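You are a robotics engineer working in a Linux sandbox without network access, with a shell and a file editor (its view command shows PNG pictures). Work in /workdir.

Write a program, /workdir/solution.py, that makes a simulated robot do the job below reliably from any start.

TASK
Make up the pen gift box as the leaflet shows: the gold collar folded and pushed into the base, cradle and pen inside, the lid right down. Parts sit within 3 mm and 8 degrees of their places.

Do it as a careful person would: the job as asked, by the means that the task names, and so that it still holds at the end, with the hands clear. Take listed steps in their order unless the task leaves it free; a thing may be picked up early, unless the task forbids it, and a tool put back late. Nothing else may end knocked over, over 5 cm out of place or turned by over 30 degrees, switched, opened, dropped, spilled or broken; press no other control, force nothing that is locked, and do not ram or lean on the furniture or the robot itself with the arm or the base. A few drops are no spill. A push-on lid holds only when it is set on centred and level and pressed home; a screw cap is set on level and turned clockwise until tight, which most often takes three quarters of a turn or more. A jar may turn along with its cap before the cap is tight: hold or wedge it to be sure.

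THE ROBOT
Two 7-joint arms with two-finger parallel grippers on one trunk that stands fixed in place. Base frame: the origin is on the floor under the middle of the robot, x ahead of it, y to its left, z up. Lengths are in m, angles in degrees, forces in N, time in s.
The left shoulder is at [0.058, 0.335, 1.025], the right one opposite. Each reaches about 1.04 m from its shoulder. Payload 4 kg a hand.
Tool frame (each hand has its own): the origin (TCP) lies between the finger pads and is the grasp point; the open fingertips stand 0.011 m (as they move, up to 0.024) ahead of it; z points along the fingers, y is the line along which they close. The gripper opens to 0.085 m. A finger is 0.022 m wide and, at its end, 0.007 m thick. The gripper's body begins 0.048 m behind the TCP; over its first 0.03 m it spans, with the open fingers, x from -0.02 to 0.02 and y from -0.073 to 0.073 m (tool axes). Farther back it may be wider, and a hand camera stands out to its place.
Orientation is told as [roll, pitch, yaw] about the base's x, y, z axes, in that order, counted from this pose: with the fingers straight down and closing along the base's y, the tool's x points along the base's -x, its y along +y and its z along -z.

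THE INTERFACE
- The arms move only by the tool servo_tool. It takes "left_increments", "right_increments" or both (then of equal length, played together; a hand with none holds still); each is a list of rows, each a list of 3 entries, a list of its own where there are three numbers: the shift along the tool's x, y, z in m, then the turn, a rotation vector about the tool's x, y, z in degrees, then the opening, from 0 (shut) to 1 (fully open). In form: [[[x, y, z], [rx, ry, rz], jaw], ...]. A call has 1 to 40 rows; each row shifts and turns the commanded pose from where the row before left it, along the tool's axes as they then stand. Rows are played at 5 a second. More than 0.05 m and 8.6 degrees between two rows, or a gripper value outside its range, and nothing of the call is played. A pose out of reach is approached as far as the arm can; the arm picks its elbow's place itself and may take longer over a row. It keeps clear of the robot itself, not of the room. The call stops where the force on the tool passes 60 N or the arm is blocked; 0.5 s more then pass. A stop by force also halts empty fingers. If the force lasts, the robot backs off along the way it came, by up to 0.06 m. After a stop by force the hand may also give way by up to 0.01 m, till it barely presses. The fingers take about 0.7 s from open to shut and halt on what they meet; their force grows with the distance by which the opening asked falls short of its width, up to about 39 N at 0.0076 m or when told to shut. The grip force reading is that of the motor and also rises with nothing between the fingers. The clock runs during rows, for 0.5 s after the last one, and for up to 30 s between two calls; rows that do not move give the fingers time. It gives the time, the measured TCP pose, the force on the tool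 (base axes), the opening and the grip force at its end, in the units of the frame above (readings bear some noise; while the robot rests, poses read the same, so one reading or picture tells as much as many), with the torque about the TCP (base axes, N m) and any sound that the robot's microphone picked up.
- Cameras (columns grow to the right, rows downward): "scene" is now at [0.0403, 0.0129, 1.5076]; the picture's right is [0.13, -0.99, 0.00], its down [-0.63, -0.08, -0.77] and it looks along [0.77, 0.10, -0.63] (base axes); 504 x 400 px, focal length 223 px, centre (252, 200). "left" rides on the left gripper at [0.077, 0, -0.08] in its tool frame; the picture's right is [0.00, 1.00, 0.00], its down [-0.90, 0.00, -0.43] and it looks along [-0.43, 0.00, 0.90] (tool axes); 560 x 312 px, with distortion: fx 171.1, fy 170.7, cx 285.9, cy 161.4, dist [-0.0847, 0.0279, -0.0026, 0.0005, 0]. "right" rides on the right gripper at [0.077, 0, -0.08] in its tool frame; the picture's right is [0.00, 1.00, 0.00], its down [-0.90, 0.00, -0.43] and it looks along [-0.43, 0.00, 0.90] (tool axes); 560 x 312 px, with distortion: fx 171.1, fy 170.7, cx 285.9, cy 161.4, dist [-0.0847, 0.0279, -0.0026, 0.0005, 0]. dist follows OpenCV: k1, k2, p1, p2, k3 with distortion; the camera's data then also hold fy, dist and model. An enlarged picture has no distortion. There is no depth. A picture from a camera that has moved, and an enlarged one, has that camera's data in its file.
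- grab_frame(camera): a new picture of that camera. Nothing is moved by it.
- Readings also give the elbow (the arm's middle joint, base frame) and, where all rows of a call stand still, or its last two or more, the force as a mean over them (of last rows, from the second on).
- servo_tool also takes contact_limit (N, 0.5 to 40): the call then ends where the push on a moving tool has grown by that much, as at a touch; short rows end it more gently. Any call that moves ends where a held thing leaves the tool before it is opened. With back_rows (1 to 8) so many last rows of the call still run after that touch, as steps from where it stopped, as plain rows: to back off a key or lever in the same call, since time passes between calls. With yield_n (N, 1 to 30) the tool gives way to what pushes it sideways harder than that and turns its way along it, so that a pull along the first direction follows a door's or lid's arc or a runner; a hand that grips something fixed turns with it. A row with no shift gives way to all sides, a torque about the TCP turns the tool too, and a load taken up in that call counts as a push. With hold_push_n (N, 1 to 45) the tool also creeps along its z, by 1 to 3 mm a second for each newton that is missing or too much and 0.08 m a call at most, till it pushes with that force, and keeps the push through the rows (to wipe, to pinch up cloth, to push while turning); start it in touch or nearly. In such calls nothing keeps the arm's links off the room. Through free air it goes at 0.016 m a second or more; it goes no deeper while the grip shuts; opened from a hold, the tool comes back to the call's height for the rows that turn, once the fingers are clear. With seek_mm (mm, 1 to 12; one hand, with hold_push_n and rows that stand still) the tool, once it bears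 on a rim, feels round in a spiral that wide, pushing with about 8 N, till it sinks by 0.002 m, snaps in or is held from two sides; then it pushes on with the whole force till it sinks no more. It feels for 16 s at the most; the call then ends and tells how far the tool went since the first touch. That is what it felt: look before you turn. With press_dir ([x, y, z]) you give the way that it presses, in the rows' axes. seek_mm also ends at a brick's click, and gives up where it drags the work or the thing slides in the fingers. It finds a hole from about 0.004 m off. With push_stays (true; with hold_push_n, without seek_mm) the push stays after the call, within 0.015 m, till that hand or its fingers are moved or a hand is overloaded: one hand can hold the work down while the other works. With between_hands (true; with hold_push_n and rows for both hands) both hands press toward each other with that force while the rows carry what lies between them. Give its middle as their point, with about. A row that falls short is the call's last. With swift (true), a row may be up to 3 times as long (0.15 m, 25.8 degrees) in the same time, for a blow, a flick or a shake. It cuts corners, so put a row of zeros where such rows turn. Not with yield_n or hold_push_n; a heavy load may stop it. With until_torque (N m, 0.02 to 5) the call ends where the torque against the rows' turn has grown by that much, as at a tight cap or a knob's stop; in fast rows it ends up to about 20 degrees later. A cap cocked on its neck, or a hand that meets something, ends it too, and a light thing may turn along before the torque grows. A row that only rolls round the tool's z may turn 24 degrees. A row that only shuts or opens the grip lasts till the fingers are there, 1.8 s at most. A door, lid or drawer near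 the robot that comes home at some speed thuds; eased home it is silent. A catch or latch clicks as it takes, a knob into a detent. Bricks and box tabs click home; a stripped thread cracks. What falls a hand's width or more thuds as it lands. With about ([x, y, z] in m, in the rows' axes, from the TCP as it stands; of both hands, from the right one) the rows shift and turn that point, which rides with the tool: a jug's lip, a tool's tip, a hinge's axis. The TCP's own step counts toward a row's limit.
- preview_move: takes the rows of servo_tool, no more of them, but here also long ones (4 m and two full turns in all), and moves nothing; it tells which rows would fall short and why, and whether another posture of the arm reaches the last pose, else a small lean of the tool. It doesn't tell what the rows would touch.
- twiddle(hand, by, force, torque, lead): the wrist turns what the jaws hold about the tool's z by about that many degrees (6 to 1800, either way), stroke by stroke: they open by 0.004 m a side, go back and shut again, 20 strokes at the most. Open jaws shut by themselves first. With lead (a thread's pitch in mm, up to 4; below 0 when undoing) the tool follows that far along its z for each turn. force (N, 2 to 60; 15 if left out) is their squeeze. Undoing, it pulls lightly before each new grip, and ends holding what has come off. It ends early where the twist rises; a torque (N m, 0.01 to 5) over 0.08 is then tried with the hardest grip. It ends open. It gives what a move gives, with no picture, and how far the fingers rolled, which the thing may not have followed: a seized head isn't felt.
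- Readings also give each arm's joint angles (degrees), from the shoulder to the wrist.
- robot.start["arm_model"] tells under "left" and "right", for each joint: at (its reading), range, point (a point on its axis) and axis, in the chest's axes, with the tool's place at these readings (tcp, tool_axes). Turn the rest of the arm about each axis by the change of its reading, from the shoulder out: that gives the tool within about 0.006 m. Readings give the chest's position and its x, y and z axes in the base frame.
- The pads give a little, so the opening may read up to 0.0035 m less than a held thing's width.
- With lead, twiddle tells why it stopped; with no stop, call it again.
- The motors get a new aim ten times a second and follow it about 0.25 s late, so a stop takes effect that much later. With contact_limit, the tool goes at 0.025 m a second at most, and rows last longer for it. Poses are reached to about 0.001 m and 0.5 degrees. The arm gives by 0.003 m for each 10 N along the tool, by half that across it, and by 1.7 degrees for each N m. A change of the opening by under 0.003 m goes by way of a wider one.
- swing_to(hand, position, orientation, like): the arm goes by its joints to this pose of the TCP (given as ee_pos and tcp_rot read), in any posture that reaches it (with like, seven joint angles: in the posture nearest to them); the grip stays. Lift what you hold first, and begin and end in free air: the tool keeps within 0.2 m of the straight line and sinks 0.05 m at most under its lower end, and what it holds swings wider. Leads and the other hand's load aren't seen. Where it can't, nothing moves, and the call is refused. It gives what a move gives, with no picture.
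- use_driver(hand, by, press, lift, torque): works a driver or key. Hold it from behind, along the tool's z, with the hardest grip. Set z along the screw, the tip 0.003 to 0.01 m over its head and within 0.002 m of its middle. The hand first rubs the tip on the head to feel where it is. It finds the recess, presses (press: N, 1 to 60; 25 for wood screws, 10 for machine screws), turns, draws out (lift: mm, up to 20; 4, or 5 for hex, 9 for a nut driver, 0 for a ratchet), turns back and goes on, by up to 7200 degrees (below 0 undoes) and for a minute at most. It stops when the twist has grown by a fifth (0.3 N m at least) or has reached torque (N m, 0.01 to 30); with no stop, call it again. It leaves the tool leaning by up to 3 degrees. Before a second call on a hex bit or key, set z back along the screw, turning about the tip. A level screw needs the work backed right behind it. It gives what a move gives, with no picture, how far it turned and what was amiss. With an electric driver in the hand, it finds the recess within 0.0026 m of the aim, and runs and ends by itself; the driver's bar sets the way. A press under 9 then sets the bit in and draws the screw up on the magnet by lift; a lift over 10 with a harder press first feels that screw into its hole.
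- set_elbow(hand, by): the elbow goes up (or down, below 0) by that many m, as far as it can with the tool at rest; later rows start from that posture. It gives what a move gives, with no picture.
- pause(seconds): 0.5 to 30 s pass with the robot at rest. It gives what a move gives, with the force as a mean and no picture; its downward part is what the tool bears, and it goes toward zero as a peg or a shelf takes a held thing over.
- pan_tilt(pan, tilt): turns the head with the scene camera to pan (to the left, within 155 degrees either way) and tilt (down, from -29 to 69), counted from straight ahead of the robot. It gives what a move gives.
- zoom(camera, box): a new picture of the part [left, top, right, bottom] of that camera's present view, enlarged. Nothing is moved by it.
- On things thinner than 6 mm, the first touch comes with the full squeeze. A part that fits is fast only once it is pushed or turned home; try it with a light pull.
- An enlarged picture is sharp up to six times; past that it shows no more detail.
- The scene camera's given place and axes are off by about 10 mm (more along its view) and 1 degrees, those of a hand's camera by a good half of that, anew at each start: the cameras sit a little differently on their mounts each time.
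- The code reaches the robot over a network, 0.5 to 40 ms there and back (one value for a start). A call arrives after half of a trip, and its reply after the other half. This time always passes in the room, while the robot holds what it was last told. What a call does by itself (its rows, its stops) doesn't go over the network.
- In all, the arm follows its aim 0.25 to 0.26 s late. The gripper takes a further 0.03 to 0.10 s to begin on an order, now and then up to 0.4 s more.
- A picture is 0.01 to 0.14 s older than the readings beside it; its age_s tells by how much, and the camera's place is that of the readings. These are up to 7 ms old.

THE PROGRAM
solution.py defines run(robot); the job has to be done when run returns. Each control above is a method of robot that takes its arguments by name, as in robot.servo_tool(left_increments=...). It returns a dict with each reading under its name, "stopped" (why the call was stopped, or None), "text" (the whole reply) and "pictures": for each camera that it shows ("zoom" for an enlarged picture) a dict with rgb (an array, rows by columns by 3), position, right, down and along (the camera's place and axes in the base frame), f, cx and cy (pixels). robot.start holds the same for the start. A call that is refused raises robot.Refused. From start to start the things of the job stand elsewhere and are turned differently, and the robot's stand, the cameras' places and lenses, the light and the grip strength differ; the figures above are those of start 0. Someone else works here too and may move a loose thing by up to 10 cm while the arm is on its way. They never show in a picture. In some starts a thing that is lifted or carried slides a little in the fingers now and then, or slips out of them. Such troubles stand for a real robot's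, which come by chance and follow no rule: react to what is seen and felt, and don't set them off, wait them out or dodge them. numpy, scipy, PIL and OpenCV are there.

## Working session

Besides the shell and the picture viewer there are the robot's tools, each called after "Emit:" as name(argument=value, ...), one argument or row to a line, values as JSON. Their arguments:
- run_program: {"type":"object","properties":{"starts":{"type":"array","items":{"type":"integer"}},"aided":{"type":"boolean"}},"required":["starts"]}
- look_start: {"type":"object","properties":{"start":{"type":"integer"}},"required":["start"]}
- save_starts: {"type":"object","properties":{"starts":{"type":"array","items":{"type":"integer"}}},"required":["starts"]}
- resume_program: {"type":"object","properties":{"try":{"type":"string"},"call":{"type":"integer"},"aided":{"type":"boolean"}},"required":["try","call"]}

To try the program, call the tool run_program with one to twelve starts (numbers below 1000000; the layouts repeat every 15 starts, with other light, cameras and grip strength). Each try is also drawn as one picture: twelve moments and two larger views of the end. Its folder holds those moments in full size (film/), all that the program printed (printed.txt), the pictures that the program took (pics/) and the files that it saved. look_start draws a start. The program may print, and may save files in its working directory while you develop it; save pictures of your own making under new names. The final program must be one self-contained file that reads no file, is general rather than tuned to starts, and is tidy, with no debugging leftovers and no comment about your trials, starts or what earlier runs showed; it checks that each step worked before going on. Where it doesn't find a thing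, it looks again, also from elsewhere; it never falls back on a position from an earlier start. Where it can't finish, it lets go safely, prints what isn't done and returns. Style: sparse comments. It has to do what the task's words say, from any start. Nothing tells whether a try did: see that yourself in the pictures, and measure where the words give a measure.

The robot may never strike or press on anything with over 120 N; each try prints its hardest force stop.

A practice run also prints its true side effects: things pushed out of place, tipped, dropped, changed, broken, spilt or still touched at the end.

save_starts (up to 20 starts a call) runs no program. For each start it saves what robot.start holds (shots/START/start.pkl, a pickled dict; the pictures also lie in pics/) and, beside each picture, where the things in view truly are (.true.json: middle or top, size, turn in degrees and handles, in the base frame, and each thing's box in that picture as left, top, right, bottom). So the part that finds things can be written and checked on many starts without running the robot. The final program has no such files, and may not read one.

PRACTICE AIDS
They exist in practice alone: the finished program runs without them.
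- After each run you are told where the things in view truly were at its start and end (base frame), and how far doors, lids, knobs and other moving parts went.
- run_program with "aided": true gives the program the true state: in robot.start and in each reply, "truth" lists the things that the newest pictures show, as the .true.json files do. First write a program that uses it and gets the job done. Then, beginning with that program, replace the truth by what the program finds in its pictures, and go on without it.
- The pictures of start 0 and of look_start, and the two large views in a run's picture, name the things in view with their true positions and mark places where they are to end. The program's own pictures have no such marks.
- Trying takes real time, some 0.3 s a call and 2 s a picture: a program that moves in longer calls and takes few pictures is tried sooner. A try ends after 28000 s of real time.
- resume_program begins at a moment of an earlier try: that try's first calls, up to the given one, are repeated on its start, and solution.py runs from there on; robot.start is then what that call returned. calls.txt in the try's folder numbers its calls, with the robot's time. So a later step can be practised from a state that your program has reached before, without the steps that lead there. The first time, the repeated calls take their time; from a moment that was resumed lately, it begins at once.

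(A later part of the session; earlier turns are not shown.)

```bash
cd /workdir && cat dev/src/50_bench.py
```

```text
class Bench:
    """Looking at the table, and picking things up and putting them down on it."""
    MIDDLE, HALF, CELL = np.array([0.72, 0.0]), (0.3, 0.6), 0.003

    def __init__(self, robot):
        self.rig = Rig(robot)
        self.arms = self.rig.arms
        self.cameras = {name: Camera(name) for name in ('scene', 'left', 'right')}
        self.lenses = dict(robot.start['pictures'])
        self.table = 0.74
        self.things, self.held = {}, {}
        self.overview = self.top = None

    def picture(self, name, points=None, margin=0.025):
        """A view from a camera, enlarged to the points."""
        lens = self.lenses[name]
        size = np.array(lens['rgb'].shape[1::-1])
        middle, half = size / 2, size / 2
        if points is not None:
            if name == 'scene':
                origin, axes = np.array(lens['position']), np.array([lens['right'], lens['down'], lens['along']]).T
            else:
                arm = getattr(self.rig, name)
                origin, axes = arm.pos + arm.axes @ CAMERA_AT, arm.axes @ CAMERA_AXES
            local = (points - origin) @ axes
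            depth = np.maximum(local[:, 2:], 0.02)
            pixels, pad = local[:, :2] / depth * lens['f'] + [lens['cx'], lens['cy']], margin * lens['f'] / depth
            low, high = np.maximum((pixels - pad).min(0), 0), np.minimum((pixels + pad).max(0), size)
            half = half * np.clip(((high - low) / size).max(), 1 / 6, 1)
            middle = np.clip((low + high) / 2, half, size - half)
        reply = self.rig.call('zoom', camera=name, box=[int(round(v)) for v in (*(middle - half), *(middle + half))])
        hands = [part for arm in self.arms for part in Thing(gripper_shape, arm.pos, arm.axes, [arm.width]).parts()]
        return View(self.cameras[name], reply['pictures']['zoom'], hands)

    def park(self, arm):
        spot = np.array([0.45, 0.5 * arm.side, self.table + 0.26])
        if np.linalg.norm(arm.p - spot) > 0.02:
            if arm.p[2] < self.table + 0.1:
                arm.move(arm.within_reach(np.r_[arm.p[:2], self.table + 0.12], arm.R))
            arm.travel(spot, downward(0))

    def look_from(self, arm, target, R, distance):
        """Brings the hand's camera to face the target over the fingers."""
        arm.travel(target - R @ (distance * np.array([-sin(14), 0, cos(14)]) + CAMERA_AT), R)

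    def grid(self, z):
        return level_grid([*self.MIDDLE, z], self.HALF, self.CELL)

    def survey(self):
        """Parks the hands and maps the table top with the scene camera."""
        for arm in self.arms:
            self.park(arm)
        if self.overview is None:
            self.rig.call('pan_tilt', pan=0, tilt=49)
            self.lenses['scene'] = self.rig.call('grab_frame', camera='scene')['pictures']['scene']
        self.overview = self.picture('scene', np.array([[x, y, self.table] for x in (0.52, 1.0) for y in (-0.5, 0.5)]))
        self.map_top()

    def map_top(self):
        pixels = self.overview.project(self.grid(self.table))
        bare = (self.overview.sample(self.overview.maps['table'], pixels) > 0.5) & self.overview.shows(pixels)
        self.bare = cv2.morphologyEx(bare.astype(np.uint8), cv2.MORPH_CLOSE, np.ones((2, 2)))
        outlines, _ = cv2.findContours(self.bare, cv2.RETR_EXTERNAL, cv2.CHAIN_APPROX_SIMPLE)
        self.top = cv2.fillConvexPoly(np.zeros_like(self.bare), cv2.convexHull(max(outlines, key=cv2.contourArea)), 1)

    def on_top(self, points):
        cells = np.rint((points[..., :2] - self.MIDDLE + self.HALF) / self.CELL).astype(int)
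        cells = np.clip(cells, 0, np.array(self.top.shape) - 1)
        return self.top[cells[..., 0], cells[..., 1]] > 0

    def refine(self, name, views, guess, reach=0.012):
        """Fits a thing that lies on the table near the guess."""
        play = {'pen': [0.01, 0.01, 0.003, 0, 3, 8], 'collar': [0.01, 0.01, 0.006, 0.5, 0.5, 8] + [2] * 4,
                'box': [0.01, 0.01, 0.0004, 0, 0, 8] + [1] * 4}.get(name, [0.01, 0.01, 0.0004, 0, 0, 8])
        found = fit(views, guess, play, reach)
        if name in ('base', 'lid'):
            lettered = 1 - cover(views[-1], found, 'green', (0.06, 0.012), KINDS[name].height)
            found.match *= (lettered > 0.06) == (name == 'lid')
        DBG.fit(name, views, found)  #DBG
        return found

    def lying(self, name, p, yaw):
        form = {'collar': np.zeros(4), 'box': UPRIGHT}.get(name, ())
        return Thing(KINDS[name].shape, [*p[:2], self.table + BLOCK_HEIGHT * (name == 'collar')], spin(yaw * Z), form)

    def detect(self, name, view, near=None):
        """The best match for a thing in a view, or None."""
        kind = KINDS[name]
        z = self.lying(name, [0, 0], 0).p[2] + kind.height / 2
        grid = self.grid(z) if near is None else level_grid([*near[:2], z], (0.22, 0.22), self.CELL)
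        spots = sightings(view, kind.colours, kind.length, kind.width, grid, self.on_top(grid))
        found = [self.refine(name, [view], self.lying(name, p, yaw)) for p, yaw in spots]
        best = max(found, key=lambda thing: thing.match, default=None)
        return best if best and best.match > (0.3 if name == 'rest' else 0.52) else None

    def find(self, name):
        """Finds a thing in the overview, else with the hands' cameras from several places."""
        thing = self.detect(name, self.overview)
        for arm, x, y in product(self.arms, (0.62, 0.82), (0.3, 0.05)):
            if thing is None and not arm.holding:
                target = np.array([x, y * arm.side, self.table])
                self.look_from(arm, target, downward(bearing(target - arm.shoulder), 25), 0.3)
                thing = self.detect(name, self.picture(arm.name), target)
                self.park(arm)
        if thing is None:
            raise Setback(f'the {name} is nowhere to be seen')
        self.things[name] = thing
        return thing

    def note(self, *names):
        """Notes where other things lie, to keep the fingers clear of them."""
        for name in names:
            self.things.pop(name, None)
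            thing = self.detect(name, self.overview)
            if thing:
                self.things[name] = thing

    def sight(self, name, arm, earlier=()):
        """Measures a thing with a hand's camera, searching around where it was if it has moved."""
        guess = self.things[name]
        view = self.picture(arm.name, guess.points())
        view.in_the_way += self.load_parts()
        thing = self.refine(name, [*earlier, view], guess)
        if min(thing.matches) < 0.7 or thing.match < 0.7:
            view = self.picture(arm.name)
            view.in_the_way += self.load_parts()
            thing = self.detect(name, view, guess.p)
            if thing is None:
                raise Setback(f'the {name} is not where it was')
        self.things[name] = thing
        return thing, view

    def load_parts(self):
        return [(None, points) for arm, (_, load) in self.held.items() for _, points in load.carried_by(arm.pos, arm.axes).parts()]

    def calibrate(self):
        """Works out how the cameras sit, and the table's height, from views of the flat collar."""
        for camera in self.cameras.values():
            camera.offset = np.zeros(6)
        self.survey()
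        kind = KINDS['collar']
        spots = sightings(self.overview, kind.colours, kind.length, kind.width, self.grid(self.table + BLOCK_HEIGHT), self.top > 0, 1)
        collar = self.lying('collar', *spots[0]) if spots else self.find('collar')
        from_scene, views, places = collar.p, [], []
        for arm in self.arms:
            for swing, tilt, distance in [(0, 10, 0.28), (70, 30, 0.21), (0, 40, 0.2), (-70, 30, 0.21), (-20, 5, 0.2)]:
                self.look_from(arm, collar.p, downward(bearing(collar.p - arm.shoulder) + swing * arm.side, tilt), distance)
                views.append(self.picture(arm.name, collar.points(), 0.03 if swing or tilt > 10 else 0.08))
                spots = sightings(views[-1], kind.colours, kind.length, kind.width, level_grid(collar.p, (0.2, 0.2), 0.004), count=1)
                if not spots:
                    raise Setback('the collar is not in view')
                places.append(spots[0][0])
                collar = self.lying('collar', np.median(places, 0), spots[0][1] if len(places) == 1 else collar.yaw)
            self.park(arm)
        hands = [self.cameras[arm.name] for arm in self.arms]
        collar = fit(views, collar, [0.02, 0.02, 0.02, 0, 0, 8, 0, 0, 0, 0], 0.028, hands)
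        DBG.fit('collar', views[:1], collar)  #DBG
        if min(collar.matches) < 0.8:
            raise Setback('the views of the collar do not agree')
        for camera, offset in zip(hands, collar.offsets):
            camera.offset = offset
        scene = self.cameras['scene']
        scene.offset[:3] = self.overview.axes.T @ (collar.p - from_scene)
        scene.offset = fit([self.overview], collar, np.zeros(10), 0.015, [scene]).offsets[0]
        self.table = collar.p[2] - BLOCK_HEIGHT
        self.things['support'] = Thing(support_shape, collar.p - Z * BLOCK_HEIGHT, collar.R)
        DBG.say('table', self.table, *[c.offset * ([1e3] * 3 + [1] * 3) for c in hands])  #DBG

    def crowding(self, p, R, gap, *ignored):
        """How much the open fingers at this pose crowd other things."""
        tips = p + np.array([[x, s * (gap / 2 + y), fingertip(gap)] for x in (-0.013, 0, 0.013) for y in (0, 0.009) for s in (1, -1)]) @ R.T
        return sum(np.clip(0.006 - thing.gaps(tips), 0, 0.012).sum() for name, thing in self.things.items() if name not in ignored)

    def grip_pose(self, name, thing, azimuth, tilt, shift):
        kind = KINDS[name]
        R = thing.R @ downward(azimuth, tilt)
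        tip = thing.at([shift, 0, kind.low + 0.011 * sin(tilt)]) + (R[:, 2] - thing.R[:, 2] * (R[:, 2] @ thing.R[:, 2])) * 0.006
        p = tip - R[:, 2] * fingertip(kind.grip)
        lowest = tip[2] - 0.011 * abs(R[2, 0])
        return p + Z * max(0.0, self.table + 0.0005 - lowest), R

    def plan_grip(self, name, thing, arms, goal=None):
        """The easiest grip across the thing from which the arm also reaches the goal, or None."""
        kind, options = KINDS[name], []
        tilts, skews = ((10, 20, 30) if name == 'pen' else (15, 25, 35, 42)), (0, 12, -12, 23, -23)
        for arm, flip, tilt, skew, shift in product(arms, (0, 180), tilts, skews, (0, 0.012, -0.012, 0.026, -0.026)):
            p, R = self.grip_pose(name, thing, flip + skew, tilt, shift)
            spare = min(arm.spare_reach(p, R), arm.spare_reach(p + Z * 0.05, R))
            swing = abs(wrap(bearing(R[:, 0]) - bearing(p - arm.shoulder)))
            if spare < 0 or swing > 120:
                continue
            load = Thing(thing.shape, thing.p, thing.R @ spin(skew * Z), thing.form).seen_from(p, R)
            if goal is not None:
                end, axes = load.hand_for(self.turned_for(arm, load, goal))
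                if min(arm.spare_reach(end, axes), arm.spare_reach(end + Z * 0.06, axes)) < 0:
                    continue
            cost = tilt / 25 + abs(skew) / 12 + abs(shift) * 40 + swing / 200 + max(0, 0.015 - spare) * 50
            options.append((cost, arm, p, R, skew, load))
        best = None
        for cost, arm, p, R, skew, load in sorted(options, key=lambda option: option[0]):
            if best and cost > best[0]:
                break
            gap = min(OPEN, kind.grip / cos(skew) + 0.024 * abs(sin(skew)) / cos(skew) + 0.014)
            cost += 400 * self.crowding(p, R, gap, name)
            if not best or cost < best[0]:
                best = cost, arm, p, R, gap, load
        return best and best[1:]

    @staticmethod
    def turned_for(arm, load, goal):
        """The goal the way round in which the hand leans to its own side."""
        return goal.facing(unit(goal.p - arm.shoulder + X * 0.0 - Y * arm.side * 0.3) * np.sign(load.R[0, 0]))

    def grasp(self, arm, p, R, grip, guard=4):
        """Goes straight down to the pose, or until the fingers touch, and shuts them on the width."""
        if arm.touch(p, guard, step=0.005):
            if arm.p[2] - p[2] > 0.006:
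                raise Setback('something is under the fingers')
            arm.move(arm.p + Z * 0.001)
        arm.move(gap=max(0.0, grip - 0.0065), rows=4)
        arm.move(rows=2)
        DBG.say('grasp', arm.name, 'width', arm.width, 'force', arm.read('gripper_force'), arm.force, (arm.pos - p) * 1e3)  #DBG
        if not grip - 0.004 < arm.width < grip + 0.003:
            raise Setback('the fingers missed')
        arm.holding = True

    def pick(self, name, goal=None):
        """Picks a thing up with a hand that can take it to the goal, and gives that hand."""
        thing, arms, views = self.things[name], self.arms, []
        for _ in range(7):
            plan = self.plan_grip(name, thing, arms, goal) or self.plan_grip(name, thing, self.arms, goal)
            if plan is None:
                raise Setback(f'the {name} is out of reach')
            arm, p, R, gap, load = plan
            if [arm] != arms:
                self.park(self.rig.other(arm))
                arms, views = [arm], []
            if len(views) == 2:
                break
            if arm.p[2] < p[2] + 0.05 and not views:
                arm.move(arm.within_reach(arm.p + Z * 0.05, arm.R))
            aside = R[:, 1] * np.sign(R[:, 1] @ (arm.shoulder - p)) * 0.05
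            arm.travel(p + (Z * 0.045 if views else Z * 0.095 + aside), R, gap)
            before = thing
            thing, view = self.sight(name, arm, views)
            moved = np.linalg.norm(thing.p - before.p) > (0.004 if views else 0.025)
            views = [] if moved else views + [view]
        else:
            raise Setback(f'the {name} does not lie still')
        arm.travel(p + Z * (KINDS[name].height + 0.006), R, gap)
        arm.settle(0.001)
        self.grasp(arm, p, R, KINDS[name].grip)
        lift = arm.pos - p
        load.p -= R.T @ (lift - R[:, 1] * (lift @ R[:, 1]))
        self.held[arm] = name, load
        del self.things[name]
        arm.move(arm.p + Z * 0.055, step=0.02)
        return arm

    def check_load(self, arm, view=None):
        """Measures how the thing sits in the fingers."""
        name, load = self.held[arm]
        if abs(arm.width - KINDS[name].grip) > 0.0045:
            raise Setback(f'the {name} has slipped out')
        guess = load.carried_by(arm.pos, arm.axes)
        view = view or self.picture(arm.name, guess.points(), 0.015)
        play = [0.008, 0.0008, 0.004, 0 if name == 'pen' else 1.5, 6, 1.5]
        seen = fit([view], guess, play, 0.008)
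        if seen.match < 0.8:
            tries = [fit([view], guess.nudged(np.array([x, 0, 0, 0, pitch, 0])), play, 0.014)
                     for x, pitch in product((0, -0.015, 0.015), (0, -15, 15))]
            seen = max(tries + [seen], key=lambda thing: thing.match)
        DBG.fit(name + ' held', [view], seen)  #DBG
        if seen.match < 0.5:
            raise Setback(f'the {name} does not sit in the fingers')
        self.held[arm] = name, seen.seen_from(arm.pos, arm.axes)
        return self.held[arm][1]

    def let_go(self, arm, widen=0.008):
        arm.holding = False
        self.held.pop(arm, None)
        arm.move(gap=min(OPEN, arm.width + widen), rows=3)
        arm.move(rows=1)
        arm.move(arm.within_reach(arm.p + Z * 0.06, arm.R), step=0.015)

    def put_down(self, arm, spot):
        name, load = self.held[arm]
        goal = self.turned_for(arm, load, spot)
        p, R = load.hand_for(goal)
        arm.travel(p + Z * 0.055, R)
        p, R = self.check_load(arm).hand_for(goal)
        arm.move(p + Z * 0.012, R, step=0.02)
        arm.touch(p - Z * 0.004, 3)
        self.let_go(arm)
        self.things[name] = Thing(load.shape, goal.p, goal.R, load.form)

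    def free_spot(self, name, spare_reach):
        """The roomiest place for a thing near the middle of the table, within the reach asked for."""
        bare = self.bare.copy()
        if name in self.things:
            own = np.zeros(self.overview.rgb.shape[:2], np.uint8)
            cv2.fillConvexPoly(own, cv2.convexHull(self.overview.project(self.things[name].points()).astype(np.int32)), 1)
            bare |= self.overview.sample(cv2.dilate(own, np.ones((7, 7))), self.overview.project(self.grid(self.table)))
        inner = cv2.erode(self.top, np.ones((13, 13)))
        room = cv2.distanceTransform(bare & inner, cv2.DIST_L2, 3) * self.CELL
        rim = np.array([[x, y, 0] for x in np.linspace(-1, 1, 9) * LENGTH / 2 for y in (-WIDTH / 2, 0, WIDTH / 2)]
                       + [[x, y, 0] for x in (-0.012, 0.012) for y in (-0.04, 0.04)])
        options = []
        for x, y, yaw in product(np.arange(0.52, 0.8, 0.009), np.arange(-0.24, 0.25, 0.015), (90, 75, 105, 60, 120)):
            cells = np.rint(((rim @ spin(yaw * Z).T)[:, :2] + [x, y] - self.MIDDLE + self.HALF) / self.CELL).astype(int)
            clear = room[cells[:, 0], cells[:, 1]].min()
            if clear > 0:
                options.append((min(clear, 0.022) - 0.03 * np.hypot(x - 0.6, y) - abs(yaw - 90) * 5e-5, x, y, yaw))
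        best = None
        for score, x, y, yaw in sorted(options, reverse=True):
            if best and score < best[0]:
                break
            spot = self.lying(name, [x, y], yaw)
            needed, wished = spare_reach(spot)
            score += 0.3 * np.clip(wished, -0.025, 0)
            if needed > 0 and (not best or score > best[0]):
                best = score, spot
        if not best:
            raise Setback(f'there is no room for the {name}')
        DBG.say('spot', name, best[1].p, best[1].yaw, 'score', best[0])  #DBG
        return best[1]
```

```bash
cd /workdir && cat dev/src/60_job.py dev/src/90_debug.py dev/build.py
```

```text
class Job(Bench):
    """The steps of the leaflet."""
    CREASED, CARRY_BEND, PINCH = 40, 60, 0.034

    def placing_reach(self, box):
        """The reach that the worse hand has to spare when it sets something into the box."""
        lean = box.facing(Y).yaw
        return min(arm.spare_reach(box.p + Z * 0.11, downward(lean + 90 + 90 * arm.side, 25)) for arm in self.arms)

    def collar_reach(self, base):
        tray = Thing(collar_shape, base.p + Z * 0.07, base.facing(Y).R, np.full(4, self.CARRY_BEND))
        spare = [arm.spare_reach(*self.tab_pose(tray, k)) for arm, k in zip(self.arms, (2, 3))]
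        return min(*spare, max(arm.spare_reach(base.p + Z * 0.06, downward(tray.yaw - 90, 12)) for arm in self.arms))

    def shift(self, name, spare_reach):
        spot = self.free_spot(name, spare_reach)
        arm = self.pick(name, spot)
        self.put_down(arm, spot)
        arm.travel(arm.p + Z * 0.03, arm.R, OPEN)
        self.sight(name, arm)
        self.park(arm)

    def tab_pose(self, collar, k, bend=None, out=PINCH):
        """The tool pose that pinches an end tab over its top edge."""
        crease, axes = collar.flap(k, bend)
        return crease + axes[:, 0] * out, frame(-axes[:, 0], axes[:, 1] * np.sign(axes[0, 1]))

    def wall_pose(self, collar, k, bend, back=0.088):
        """The tool pose that pinches a long wall from its end."""
        crease, axes = collar.flap(k, bend)
        away = np.sign(collar.flap(k, 0)[1][0, 0])
        return crease + axes[:, 0] * 0.021 - collar.R[:, 0] * back, frame(collar.R[:, 0], axes[:, 0] * away)

    def plan_edge_grip(self, collar, arms):
        options = []
        for arm, way, tilt in product(arms, (1, -1), (0, 14)):
            turned = collar.facing(collar.R[:, 0] * way)
            crease, axes = turned.flap(2)
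            R = downward(turned.yaw + 180, tilt)
            edge = crease + axes[:, 0] * 0.021
            p = edge - R[:, 2] * (fingertip(0.047) - 0.009)
            p[2] = max(p[2], self.table + fingertip(0.047) * cos(tilt) + 0.011 * sin(tilt))
            swing = wrap(bearing(R[:, 0]) - bearing(p - arm.shoulder))
            spare = arm.spare_reach(p + Z * 0.05, R)
            if turned.form[2] < 20 and spare > 0 and abs(swing) < 130:
                cost = tilt / 14 + abs(swing) / 90 + max(0, 0.03 - spare) * 30 + 400 * self.crowding(p, R, 0.064, 'collar', 'support')
                options.append((cost, arm, p, R, turned))
        if not options:
            raise Setback('no tab of the collar is within reach')
        return min(options, key=lambda option: option[0])[1:]

    def take_blank(self):
        """Grips a flat end tab across its edges and lifts the collar."""
        collar, arms, looks = self.things['collar'], self.arms, 0
        for _ in range(6):
            arm, p, R, collar = self.plan_edge_grip(collar, arms if looks else self.arms)
            if looks == 2:
                break
            self.park(self.rig.other(arm))
            arm.travel(p + Z * (0.05 if looks else 0.11), R, 0.064)
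            before = self.things['collar'] = collar
            collar, _ = self.sight('collar', arm)
            arms, looks = [arm], looks + 1 if np.linalg.norm(collar.p - before.p) < 0.006 else 0
        else:
            raise Setback('the collar does not lie still')
        arm.travel(p + Z * 0.022, R)
        arm.settle(0.001)
        self.grasp(arm, p, R, KINDS['collar'].grip)
        self.held[arm] = 'collar', collar.seen_from(arm.pos, arm.axes)
        del self.things['collar']
        arm.move(arm.p + Z * 0.05, step=0.012)
        return arm

    def see_collar(self, guess, arms, play=(0.004, 0.003, 0.004, 3, 5, 2, 8, 8, 5, 5)):
        """Measures the collar while it is in the hands."""
        views = [self.picture(arm.name, guess.points(), 0.015) for arm in arms]
        collar = fit(views, guess, play, 0.012)
        if collar.match < 0.75:
            tries = [fit(views, guess.nudged(np.array([0, 0, -0.0016 * pitch, 0, -pitch, 0, 0, 0, 0, 0])), play, 0.02) for pitch in (-10, 0, 10, 20)]
            collar = max(tries + [collar], key=lambda thing: thing.match)
        DBG.fit('collar held', views, collar)  #DBG
        if collar.match < 0.5:
            raise Setback('the collar does not sit in the fingers')
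        return collar

    def present(self, holder, station):
        """Holds the collar's floor at the station."""
        for _ in range(3):
            if abs(holder.width - KINDS['collar'].grip) > 0.005:
                raise Setback('the collar has slipped out')
            collar = self.see_collar(self.held[holder][1].carried_by(holder.pos, holder.axes), [holder])
            load = collar.seen_from(holder.pos, holder.axes)
            self.held[holder] = 'collar', load
            if np.linalg.norm(collar.at(-X * HINGE_X) - station.at(-X * HINGE_X)) < 0.0025 and np.linalg.norm(collar.p - station.p) < 0.002:
                break
            holder.sync()
            holder.move(*load.hand_for(station), rows=3)
            holder.move(rows=1)
        return collar

    def pinch(self, arm, p, R):
        arm.move(p, R, step=0.015)
        arm.move(gap=0.0, rows=5)
        arm.move(rows=2)
        DBG.say('pinch', arm.name, arm.width, arm.force, self.rig.other(arm).force)  #DBG

    def crease_wall(self, holder, worker, station, k):
        collar = self.present(holder, station)
        start = collar.form[k]
        worker.move(*self.wall_pose(collar, k, start, 0.135), 0.032)
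        worker.settle(0.001)
        self.pinch(worker, *self.wall_pose(collar, k, start))
        bends = [*np.linspace(start, 112, 19)[1:], *np.linspace(112, 60, 8)[1:]]
        self.rig.play({worker: [(*self.wall_pose(collar, k, bend), 0.0) for bend in bends]})
        worker.move(gap=0.017, rows=3)
        worker.move(worker.p - collar.R[:, 0] * 0.06)
        self.held[holder][1].form[k] = 55

    def crease_tabs(self, holder, worker, station):
        """Takes a tab in each hand and bends both; gives the tray as it then hangs."""
        collar = self.present(holder, station)
        worker.move(*self.tab_pose(collar, 3, out=0.078), 0.036)
        worker.settle(0.001)
        self.pinch(worker, *self.tab_pose(collar, 3))
        worker.holding, holder.holding = True, False
        del self.held[holder]
        holder.move(gap=0.068, rows=3)
        holder.move(holder.p + Z * 0.04)
        sagged = collar.nudged(np.array([0, 0, -0.005, 0, 3.5, 0, 0, 0, -3.5, 3.5]))
        seen = self.see_collar(sagged, [holder])
        holder.move(holder.p + collar.R[:, 0] * 0.05)
        holder.travel(*self.tab_pose(seen, 2, out=0.09), 0.036)
        holder.settle(0.001)
        self.pinch(holder, *self.tab_pose(seen, 2))
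        holder.holding = True
        holder.move(*self.tab_pose(collar, 2, seen.form[2]), rows=3)
        turns = [(seen.form[2], collar.form[3]), (55, 115), (115, 55), (self.CARRY_BEND, self.CARRY_BEND)]
        bends = np.vstack([np.linspace(a, b, int(np.abs(np.subtract(a, b)).max() / 5) + 2)[1:] for a, b in zip(turns, turns[1:])])
        self.rig.play({arm: [(*self.tab_pose(collar, k, bend), 0.0) for bend in bends[:, k - 2]] for arm, k in ((holder, 2), (worker, 3))})
        DBG.say('swept', holder.force, worker.force)  #DBG
        return Thing(collar_shape, collar.p, collar.R, [*collar.form[:2], self.CARRY_BEND, self.CARRY_BEND])

    def carry_tray(self, tray, p, R, step=0.02):
        """Moves both hands together so that the tray comes to p, R."""
        turn = turn_of(R @ tray.R.T)
        n = int(max(np.linalg.norm(p - tray.p) / step, np.linalg.norm(turn) / 4)) + 1
        shares = [*np.arange(1, n + 1) / n, 1.0]
        self.rig.play({arm: [(tray.p + (p - tray.p) * t + spin(turn * t) @ (arm.p - tray.p), spin(turn * t) @ arm.R, arm.gap) for t in shares]
                       for arm in self.arms})
        return Thing(collar_shape, p, R, tray.form)

    def fold_collar(self):
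        """Creases all four walls in the air and sets the tray on the base's rim."""
        holder = self.take_blank()
        worker = self.rig.other(holder)
        load = self.held[holder][1]
        station = Thing(collar_shape, [0.6, 0, self.table + 0.144], spin(90 * holder.side * Z), load.form)
        holder.travel(*load.hand_for(station))
        p, R = self.wall_pose(station, 0, 0, 0.17)
        worker.travel(p + Z * 0.04, R, 0.032)
        for k in sorted((0, 1), key=lambda k: station.flap(k, 0)[0][0]):
            for _ in range(3):
                if self.held[holder][1].form[k] < self.CREASED:
                    self.crease_wall(holder, worker, station, k)
                    self.present(holder, station)
        tray = self.crease_tabs(holder, worker, station)
        for _ in range(4):
            base = self.things['base'].facing(tray.R[:, 0])
            tray = self.carry_tray(tray, base.p + Z * 0.085, base.R)
            tray = self.see_collar(tray, self.arms, (0.003, 0.003, 0.003, 2, 2, 2, 6, 6, 3, 3))
            self.held[holder] = 'collar', tray.seen_from(holder.pos, holder.axes)
            seen = self.sight('base', holder)[0].facing(tray.R[:, 0])
            if np.linalg.norm(seen.p - base.p) < 0.01:
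                break
        tray = self.carry_tray(tray, seen.p + Z * (BASE_HEIGHT + 0.01), seen.R)
        tray = self.carry_tray(tray, seen.p + Z * BASE_HEIGHT, seen.R, 0.004)
        del self.held[holder]
        for arm in self.arms:
            arm.holding = False
        self.rig.play({arm: arm.line(gap=0.017, rows=4) for arm in self.arms})
        self.rig.play({arm: arm.line(arm.p - arm.R[:, 2] * 0.05, rows=4) for arm in self.arms})
        self.things['collar'] = tray

    def press_collar(self):
        base, tray = self.things['base'].facing(Y), self.things['collar']
        options = [(arm, downward(base.yaw - 90, tilt)) for tilt in (0, 6, 12) for arm in sorted(self.arms, key=lambda arm: -arm.side * base.p[1])]
        arm, R = next((o for o in options if o[0].spare_reach(base.p + Z * 0.06, o[1]) > 0), options[-2])
        self.park(self.rig.other(arm))
        gap = 0.076
        bottom = base.p + Z * (FLOOR + CARD + 0.011 * abs(R[2, 0])) - R[:, 2] * fingertip(gap)
        arm.travel(bottom + Z * 0.1, R, gap)
        tray = self.see_collar(tray, [arm], (0.004, 0.004, 0.002, 4, 2, 3, 6, 6, 6, 6))
        if np.linalg.norm((tray.p - base.p)[:2]) > 0.007:
            raise Setback('the collar is not over the base')
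        arm.move(bottom + Z * 0.026, step=0.02)
        arm.settle(0.001)
        arm.touch(bottom - Z * 0.016, 25, step=0.002)
        short = arm.pos[2] - bottom[2]
        DBG.say('pressed', short, arm.force)  #DBG
        arm.move(arm.p + Z * 0.012, step=0.006)
        arm.move(arm.within_reach(bottom + Z * 0.1, R), step=0.02)
        if short > 0.002:
            raise Setback('the collar did not go down')
        self.things['box'] = Thing(box_shape, base.p, base.R, UPRIGHT)
        self.sight('box', arm)
        del self.things['base'], self.things['collar']

    def collar_step(self):
        self.survey()
        self.find('collar')
        base = self.find('base')
        self.note('lid', 'cradle', 'pen', 'rest')
        if self.collar_reach(base) < 0.005 or abs(wrap(base.yaw - 90, 180)) > 32:
            self.shift('base', lambda spot: (self.collar_reach(spot) - 0.005, self.placing_reach(spot) - 0.015))
        self.fold_collar()
        self.press_collar()

    def fetch(self, name):
        """Brings the box within reach of both hands and picks up the next part for it."""
        self.survey()
        self.things = {'support': self.things['support']}
        box = self.find('box')
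        self.note('rest', *[other for other in ('cradle', 'pen', 'lid') if other != name and other not in self.packed])
        self.find(name)
        if self.placing_reach(box) < 0.005:
            self.shift('box', lambda spot: (self.placing_reach(spot) - 0.01, self.placing_reach(spot) - 0.03))
        box = self.things['box']
        return self.pick(name, Thing(KINDS[name].shape, box.p + Z * 0.025, box.R))

    def mouth(self, box, name, height):
        """The place of a part under the middle of the collar's top edges."""
        edges = [crease + axes[:, 0] * FLAP for crease, axes in (flap_frame(k, bend) for k, bend in enumerate(box.form))]
        return Thing(KINDS[name].shape, box.at([(edges[2][0] + edges[3][0]) / 2, (edges[0][1] + edges[1][1]) / 2, height]), box.R)

    def line_up(self, arm, height):
        """Looks at the box from both sides of the load, and gives the load's goal in it."""
        name, load = self.held[arm]
        views = []
        for _ in range(6):
            box = self.things['box']
            p, R = load.hand_for(self.turned_for(arm, load, self.mouth(box, name, RIM + 0.025)))
            side = (KINDS[name].width / 2 + 0.042) * (-1 if views else 1) * np.sign(R[:, 1] @ (arm.p - p))
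            arm.travel(p + R[:, 1] * abs(side) * (np.sign(R[:, 1] @ (arm.p - p)) * (-1 if views else 1)), R)
            if not views:
                load = self.check_load(arm)
            seen, view = self.sight('box', arm, views)
            views = views + [view] if np.linalg.norm(seen.p - box.p) < (0.003 if views else 0.02) else []
            if len(views) == 2:
                return self.turned_for(arm, load, self.mouth(seen, name, height))
        raise Setback('the box does not stand still')

    def hover(self, arm, goal, height):
        """Holds the load just over the goal, and gives the tool pose at the goal."""
        lift = Z * (self.table + height - goal.p[2])
        p, R = self.held[arm][1].hand_for(goal)
        arm.travel(p + lift + Z * 0.012, R)
        p, R = self.check_load(arm).hand_for(goal)
        arm.move(p + lift, R, rows=2)
        arm.settle(0.0005, 4)
        return p, R

    def cradle_step(self):
        arm = self.fetch('cradle')
        for _ in range(4):
            goal = self.line_up(arm, FLOOR + CARD)
            p, R = self.hover(arm, goal, RIM + 0.004)
            arm.touch(p - Z * 0.004, 5)
            DBG.say('cradle down', (arm.pos - p) * 1e3, arm.force)  #DBG
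            if arm.pos[2] - p[2] < 0.002:
                break
            arm.move(p + Z * (RIM + 0.02), step=0.015)
        else:
            raise Setback('the cradle does not go in')
        self.let_go(arm, 0.007)

    def pen_step(self):
        arm = self.fetch('pen')
        goal = self.line_up(arm, PEN_SEAT)
        p, R = self.hover(arm, goal, RIM + 0.003)
        arm.move(p + Z * 0.009, rows=3)
        arm.settle(0.0006)
        arm.touch(p, 2.5, step=0.002)
        DBG.say('pen down', (arm.pos - p) * 1e3, arm.force)  #DBG
        self.let_go(arm, 0.007)

    def lid_step(self):
        arm = self.fetch('lid')
        for _ in range(4):
            goal = self.line_up(arm, BASE_HEIGHT)
            p, R = self.hover(arm, goal, RIM + 0.003)
            for _ in range(4):
                arm.touch(p - Z * 0.003, 3, step=0.002)
                DBG.say('lid touch', (arm.pos - p) * 1e3, arm.force, arm.read('torque'))  #DBG
                if arm.pos[2] - p[2] < 0.006 or np.linalg.norm((arm.pos - p)[:2]) < 0.0007:
                    break
                arm.move(p + Z * (RIM - BASE_HEIGHT + 0.003), R, rows=2)
                arm.settle(0.0004)
            arm.touch(arm.p - Z * (arm.pos[2] - p[2] + 0.012), 18, step=0.002)
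            DBG.say('lid push', (arm.pos - p) * 1e3, arm.force, arm.read('torque'))  #DBG
            if arm.pos[2] - p[2] < 0.004:
                break
            arm.move(p + Z * 0.04, step=0.01)
        else:
            raise Setback('the lid does not go on')
        self.let_go(arm)

    def recover(self):
        for arm in self.arms:
            arm.sync()
            if arm.holding:
                arm.touch(arm.p - Z * 0.2, 3, step=0.005)
            if arm.p[2] < self.table + 0.2:
                self.let_go(arm)

    def work(self):
        self.packed = []
        steps = [('cameras', self.calibrate), ('collar', self.collar_step), ('cradle', self.cradle_step), ('pen', self.pen_step), ('lid', self.lid_step)]
        for name, step in steps:
            for _ in range(1):
                try:
                    DBG.step(name)  #DBG
                    step()
                    self.packed.append(name)
                    break
                except Setback as why:
                    print(f'{name}: {why}')
                    DBG.trace()  #DBG
                    self.recover()
            else:
                print('Not done:', name)
                break
        for arm in self.arms:
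            self.park(arm)


def run(robot):
    DBG.begin(robot)  #DBG
    Job(robot).work()
    DBG.end()  #DBG


import pickle, traceback, os
np.set_printoptions(precision=2, suppress=True, linewidth=200)
class DBG:
    T = {}; n = 0; now = {}; log = []; calls = 0; first = {}
    NAMES = {'base': 'pen box base', 'box': 'pen box base', 'collar': 'gold card collar', 'cradle': 'velvet pen cradle', 'pen': 'lacquer pen', 'lid': 'pen box lid', 'rest': 'pen rest'}
    @classmethod
    def begin(c, robot):
        c.T = {}; c.n = 0; c.log = []; c.calls = 0
        c.note(robot.start)
        plain = Rig.call
        def call(rig, tool, **kw):
            r = plain(rig, tool, **kw); c.calls += 1; c.rig = rig
            c.note(r)
            if r['stopped'] and 'as much as was asked' not in r['stopped']: c.say('STOP', r['stopped'][:150])
            for k in r:
                if 'sound' in k or 'heard' in k or 'microph' in k or 'out of reach' in k: c.say('NOTE', k, str(r[k])[:150])
            return r
        Rig.call = call
    @classmethod
    def note(c, r):
        c.now = r
        rig = getattr(c, 'rig', None)
        for o in r.get('truth') or []:
            old = c.T.get(o['name'])
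            if old and rig and 'wall' not in o['name']:
                d = np.linalg.norm(np.subtract(o['centre'], old['centre']))
                near = min(np.linalg.norm(a.pos-o['centre']) for a in rig.arms)
                if d > 0.008 and not any(a.holding for a in rig.arms) and near > 0.0: c.say('MOVED', o['name'], old['centre'], '->', o['centre'], 'yaw', o.get('yaw'), 'tilt', o.get('tilt'), 'hand %.2f' % near)
            c.T[o['name']] = o
    @classmethod
    def say(c, *a):
        print('[%d %.0fs]' % (c.calls, c.now.get('clock', 0)), *[round(float(x), 4) if isinstance(x, float) else x for x in a])
    @classmethod
    def step(c, name): c.say('=====', name)
    @classmethod
    def trace(c):
        import sys
        print('      at', ' > '.join('%s:%d' % (f.name, f.lineno) for f in traceback.extract_tb(sys.exc_info()[2])))
    @classmethod
    def fit(c, name, views, thing):
        key = name.split()[0]; o = c.T.get(c.NAMES.get(key)); txt = ''
        scene = views[-1].camera.name == 'scene'
        if o:
            h = 0.00075 if key == 'collar' else o['size'][2]/2
            e = (thing.at([0, 0, h])-o['centre'])*1e3
            txt = 'err %s yaw %.1f' % (e.round(1), wrap(thing.yaw-o['yaw'], 180))
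            if key == 'collar': txt += ' walls %s' % {k.split()[3][0]: round(v['now']) for k, v in c.T.items() if 'wall' in k}
            if scene and np.hypot(*e[:2]) > 25 and thing.match < 0.52: return
        if scene and thing.match < 0.3: return
        c.n += 1
        c.say('#%d' % c.n, name, views[-1].camera.name, thing.p*1e3, 'tilt', np.degrees(thing.R[2, :2]), thing.form.round() if len(thing.form) else '', 'm', np.array(thing.matches) if thing.match else 0, txt)
        if scene: return
        for j, v in enumerate(views):
            im = cv2.resize(v.rgb.astype(np.uint8), None, fx=1.5, fy=1.5, interpolation=cv2.INTER_CUBIC)
            P = lambda uv: tuple(int(x) for x in ((np.array(uv)+0.5)*1.5-0.5)*16)
            for _, pts in v.in_the_way:
                h = cv2.convexHull(np.clip(v.project(pts), -2000, 2000).astype('f4'))[:, 0]
                cv2.polylines(im, [np.array([P(x) for x in h])], True, (0, 120, 255), 1, cv2.LINE_AA, 4)
            for r, g in zip(thing.dbg[0][j], thing.dbg[1][j]):
                cv2.circle(im, P(r[6:]), 14, (0, 255, 0) if abs(g) < 0.6 else (0, 255, 255) if abs(g) < 1.3 else (255, 0, 255), -1, cv2.LINE_AA, 4)
            cv2.imwrite('fit%03d_%d.jpg' % (c.n, j), im[..., ::-1], [1, 88])
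        c.log.append(dict(n=c.n, name=name, truth=dict(c.T), thing=(thing.shape.__name__, thing.p, thing.R, thing.form),
            views=[dict(cam=(v.camera.name, v.camera.white, v.camera.offset.copy()), way=v.in_the_way, png=cv2.imencode('.png', v.rgb.astype(np.uint8))[1],
                        pic=dict(position=v.origin, right=v.axes[:, 0], down=v.axes[:, 1], along=v.axes[:, 2], f=v.f, cx=v.centre[0]+0.5, cy=v.centre[1]+0.5)) for v in views]))
    @classmethod
    def end(c):
        pickle.dump(c.log, open('fits.pkl', 'wb'))
        c.say('end')
import glob, sys, re
final = 'final' in sys.argv
files = sorted(glob.glob('/workdir/dev/src/[1-8]*.py')) + ([] if final else ['/workdir/dev/src/90_debug.py'])
s = ''.join(open(f).read() for f in files)
if final: s = ''.join(l for l in s.splitlines(True) if '#DBG' not in l)
for extra in sys.argv[1:]:
    if extra.endswith('.py'): s += '\n' + open(extra).read()
open('/workdir/solution.py', 'w').write(s.rstrip('\n') + '\n')
compile(s, 'solution.py', 'exec'); print(len(s.splitlines()), 'lines')
```

```bash
cd /workdir && cat runs/013_start1/printed.txt | cut -c1-260; tail -30 runs/013_start1/calls.txt | cut -c1-220
```

```text
[0 0s] ===== cameras
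[27 51s] #1 collar left [657.8  160.65 752.32] tilt [0. 0.] [ 0. -0.  0. -0.] m [0.99 1.   1.   1.   1.   1.   0.99 0.99 1.   0.99] err [-0.2  0.7  0.1] yaw -0.0 walls {'l': 0, 'f': 0, 'b': 0, 'r': 0}
[27 51s] table 0.7403 [ 7.57 -2.87  5.11 -0.34  0.46 -0.56] [ 3.43  1.93  8.96 -0.02 -0.4   0.51]
[27 51s] ===== collar
[28 0s] #2 collar scene [654.99 159.28 755.55] tilt [ 0.02 -0.13] [-0.  1.  0.  0.] m [0.97] err [-3.  -0.7  3.3] yaw -0.3 walls {'l': 0, 'f': 0, 'b': 0, 'r': 0}
[28 0s] #3 base scene [820.72 104.23 740.32] tilt [-0.  0.]  m [1.] err [ 3.7 -1.8  0.3] yaw 0.1
[28 0s] #4 lid scene [712.91 -35.67 740.32] tilt [ 0. -0.]  m [0.9] err [-2.1 -3.7  0.3] yaw -0.6
[28 0s] #5 cradle scene [772.59 316.51 740.33] tilt [-0.  0.]  m [0.9] err [1.6 1.5 0.3] yaw -0.3
[28 0s] #6 pen scene [ 767.04 -245.45  740.22] tilt [-0.14 -0.  ]  m [0.92] err [ 3.  -8.4  0.2] yaw -0.9
[28 0s] #7 rest scene [ 646.64 -206.89  740.32] tilt [-0. -0.]  m [0.97] err [-3.4 -6.9  0.3] yaw 0.4
[28 0s] spot base [ 0.57 -0.09  0.74] 90.0 score 0.0192
[30 0s] #8 base left [817.13 105.1  740.48] tilt [ 0. -0.]  m [0.99] err [ 0.1 -0.9  0.5] yaw -0.2
[32 0s] #9 base left [817.1  105.81 740.18] tilt [0. 0.]  m [0.97 0.99] err [ 0.1 -0.2  0.2] yaw -0.2
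[39 67s] grasp left width 0.0579 force 24.6 [0.  0.6 0.2] [0.34 0.49 0.33]
[42 0s] #10 base held left [571.93 -89.69 791.57] tilt [0.65 0.05]  m [0.99] err [-0.1  0.2  0.6] yaw 0.2
[49 0s] #11 base left [572.97 -87.87 740.15] tilt [-0.  0.]  m [0.99] err [-0.   0.1  0.1] yaw -0.4
[52 0s] #12 collar left [657.79 160.29 752.5 ] tilt [ 0.02 -0.07] [-0.  0.  0.  0.] m [0.99] err [-0.2  0.3  0.2] yaw -0.0 walls {'l': 0, 'f': 0, 'b': 0, 'r': 0}
[54 0s] #13 collar left [657.72 159.98 752.15] tilt [ 0.06 -0.02] [-0. -0.  0.  0.] m [1.] err [-0.3 -0.  -0.1] yaw -0.0 walls {'l': 0, 'f': 0, 'b': 0, 'r': 0}
[60 94s] grasp left width 0.0472 force 22.9 [0.4 0.  0.7] [-0.36  0.38  0.94]
[64 0s] #14 collar held left [601.47   0.41 873.27] tilt [8.23 0.6 ] [-3. -5. -7.  0.] m [0.97] err [ 0.5 -0.7  3. ] yaw 0.2 walls {'l': -6, 'f': 0, 'b': 0, 'r': 0}
[67 0s] #15 collar held left [599.35  -1.08 882.42] tilt [ 0.7  -0.32] [-1. -2. -7.  0.] m [0.96] err [ 0.3 -0.1  1.2] yaw -0.4 walls {'l': -6, 'f': 0, 'b': 0, 'r': 0}
[70 0s] #16 collar held left [599.94   0.62 883.69] tilt [-0.03  0.22] [-0. -0. -6.  0.] m [0.97] err [-0.1 -0.4  0.4] yaw 0.1 walls {'l': -6, 'f': 0, 'b': 0, 'r': 0}
[77 113s] pinch right 0.0016 [ 0.7 -0.7 -0.4] [-0.1 -0.7  0.6]
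[81 0s] #17 collar held left [599.82   0.46 883.94] tilt [ 0.   -0.18] [54. -1. -6.  0.] m [0.97] err [-0.2 -0.5  0.7] yaw 0.1 walls {'l': -6, 'f': 53, 'b': 0, 'r': -1}
[82 0s] #18 collar held left [599.65   0.34 883.85] tilt [ 0.01 -0.12] [54. -0. -5.  0.] m [0.97] err [-0.4 -0.7  0.6] yaw 0.1 walls {'l': -6, 'f': 53, 'b': 0, 'r': -1}
[87 130s] pinch right 0.0014 [0.2 0.5 0.8] [ 0.8 -0.6  0.3]
[91 0s] #19 collar held left [599.91   0.5  884.87] tilt [-0.98  0.69] [53. 53. -4.  0.] m [0.96] err [-0.1 -0.5  0.6] yaw 0.2 walls {'l': -5, 'f': 53, 'b': 53, 'r': -1}
[92 0s] #20 collar held left [599.97   0.4  884.85] tilt [-1.01  0.82] [53. 53. -4.  0.] m [0.97] err [-0.  -0.6  0.6] yaw 0.2 walls {'l': -5, 'f': 53, 'b': 53, 'r': -1}
[96 144s] pinch right 0.0015 [0.1 0.  0. ] [-0.3 -0.4  0.2]
[99 0s] #21 collar held left [599.59  -0.13 878.99] tilt [-4.79  1.38] [52. 54. -2.  4.] m [1.] err [-0.4 -1.1 -0.3] yaw 0.2 walls {'l': -1, 'f': 53, 'b': 53, 'r': -4}
[107 159s] pinch left 0.0014 [ 1.   0.3 -0.7] [ 0.   0.2 -0.7]
[109 168s] NOTE left hand out of reach, approached as far as the arm can row 35 (row 35: joint 6, 7 at its end (1 is at the shoulder); short by 0.003 m and 2.0 degrees)
collar: left hand out of reach, approached as far as the arm can
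      at work:1261 > collar_step:1154 > fold_collar:1105 > crease_tabs:1078 > play:243
Not done: collar
[119 190s] end
90 137.7 s servo_tool
91 137.8 s zoom
92 137.9 s zoom
93 140.7 s servo_tool
94 141.8 s servo_tool
95 143.6 s servo_tool
96 144.5 s servo_tool
97 145.9 s servo_tool
98 146.6 s servo_tool
99 146.7 s zoom
100 147.7 s servo_tool
101 151.7 s servo_tool
102 152.6 s servo_tool
103 153.6 s servo_tool
104 154.5 s servo_tool
105 155.9 s servo_tool
106 158.4 s servo_tool
107 159.4 s servo_tool
108 160.5 s servo_tool
109 168.3 s servo_tool
110 170.2 s servo_tool
111 171.5 s servo_tool
112 172.3 s servo_tool
113 173.8 s servo_tool
114 179.7 s servo_tool
115 181.1 s servo_tool
116 181.8 s servo_tool
117 183.2 s servo_tool
118 186.5 s servo_tool
119 190.1 s servo_tool
```

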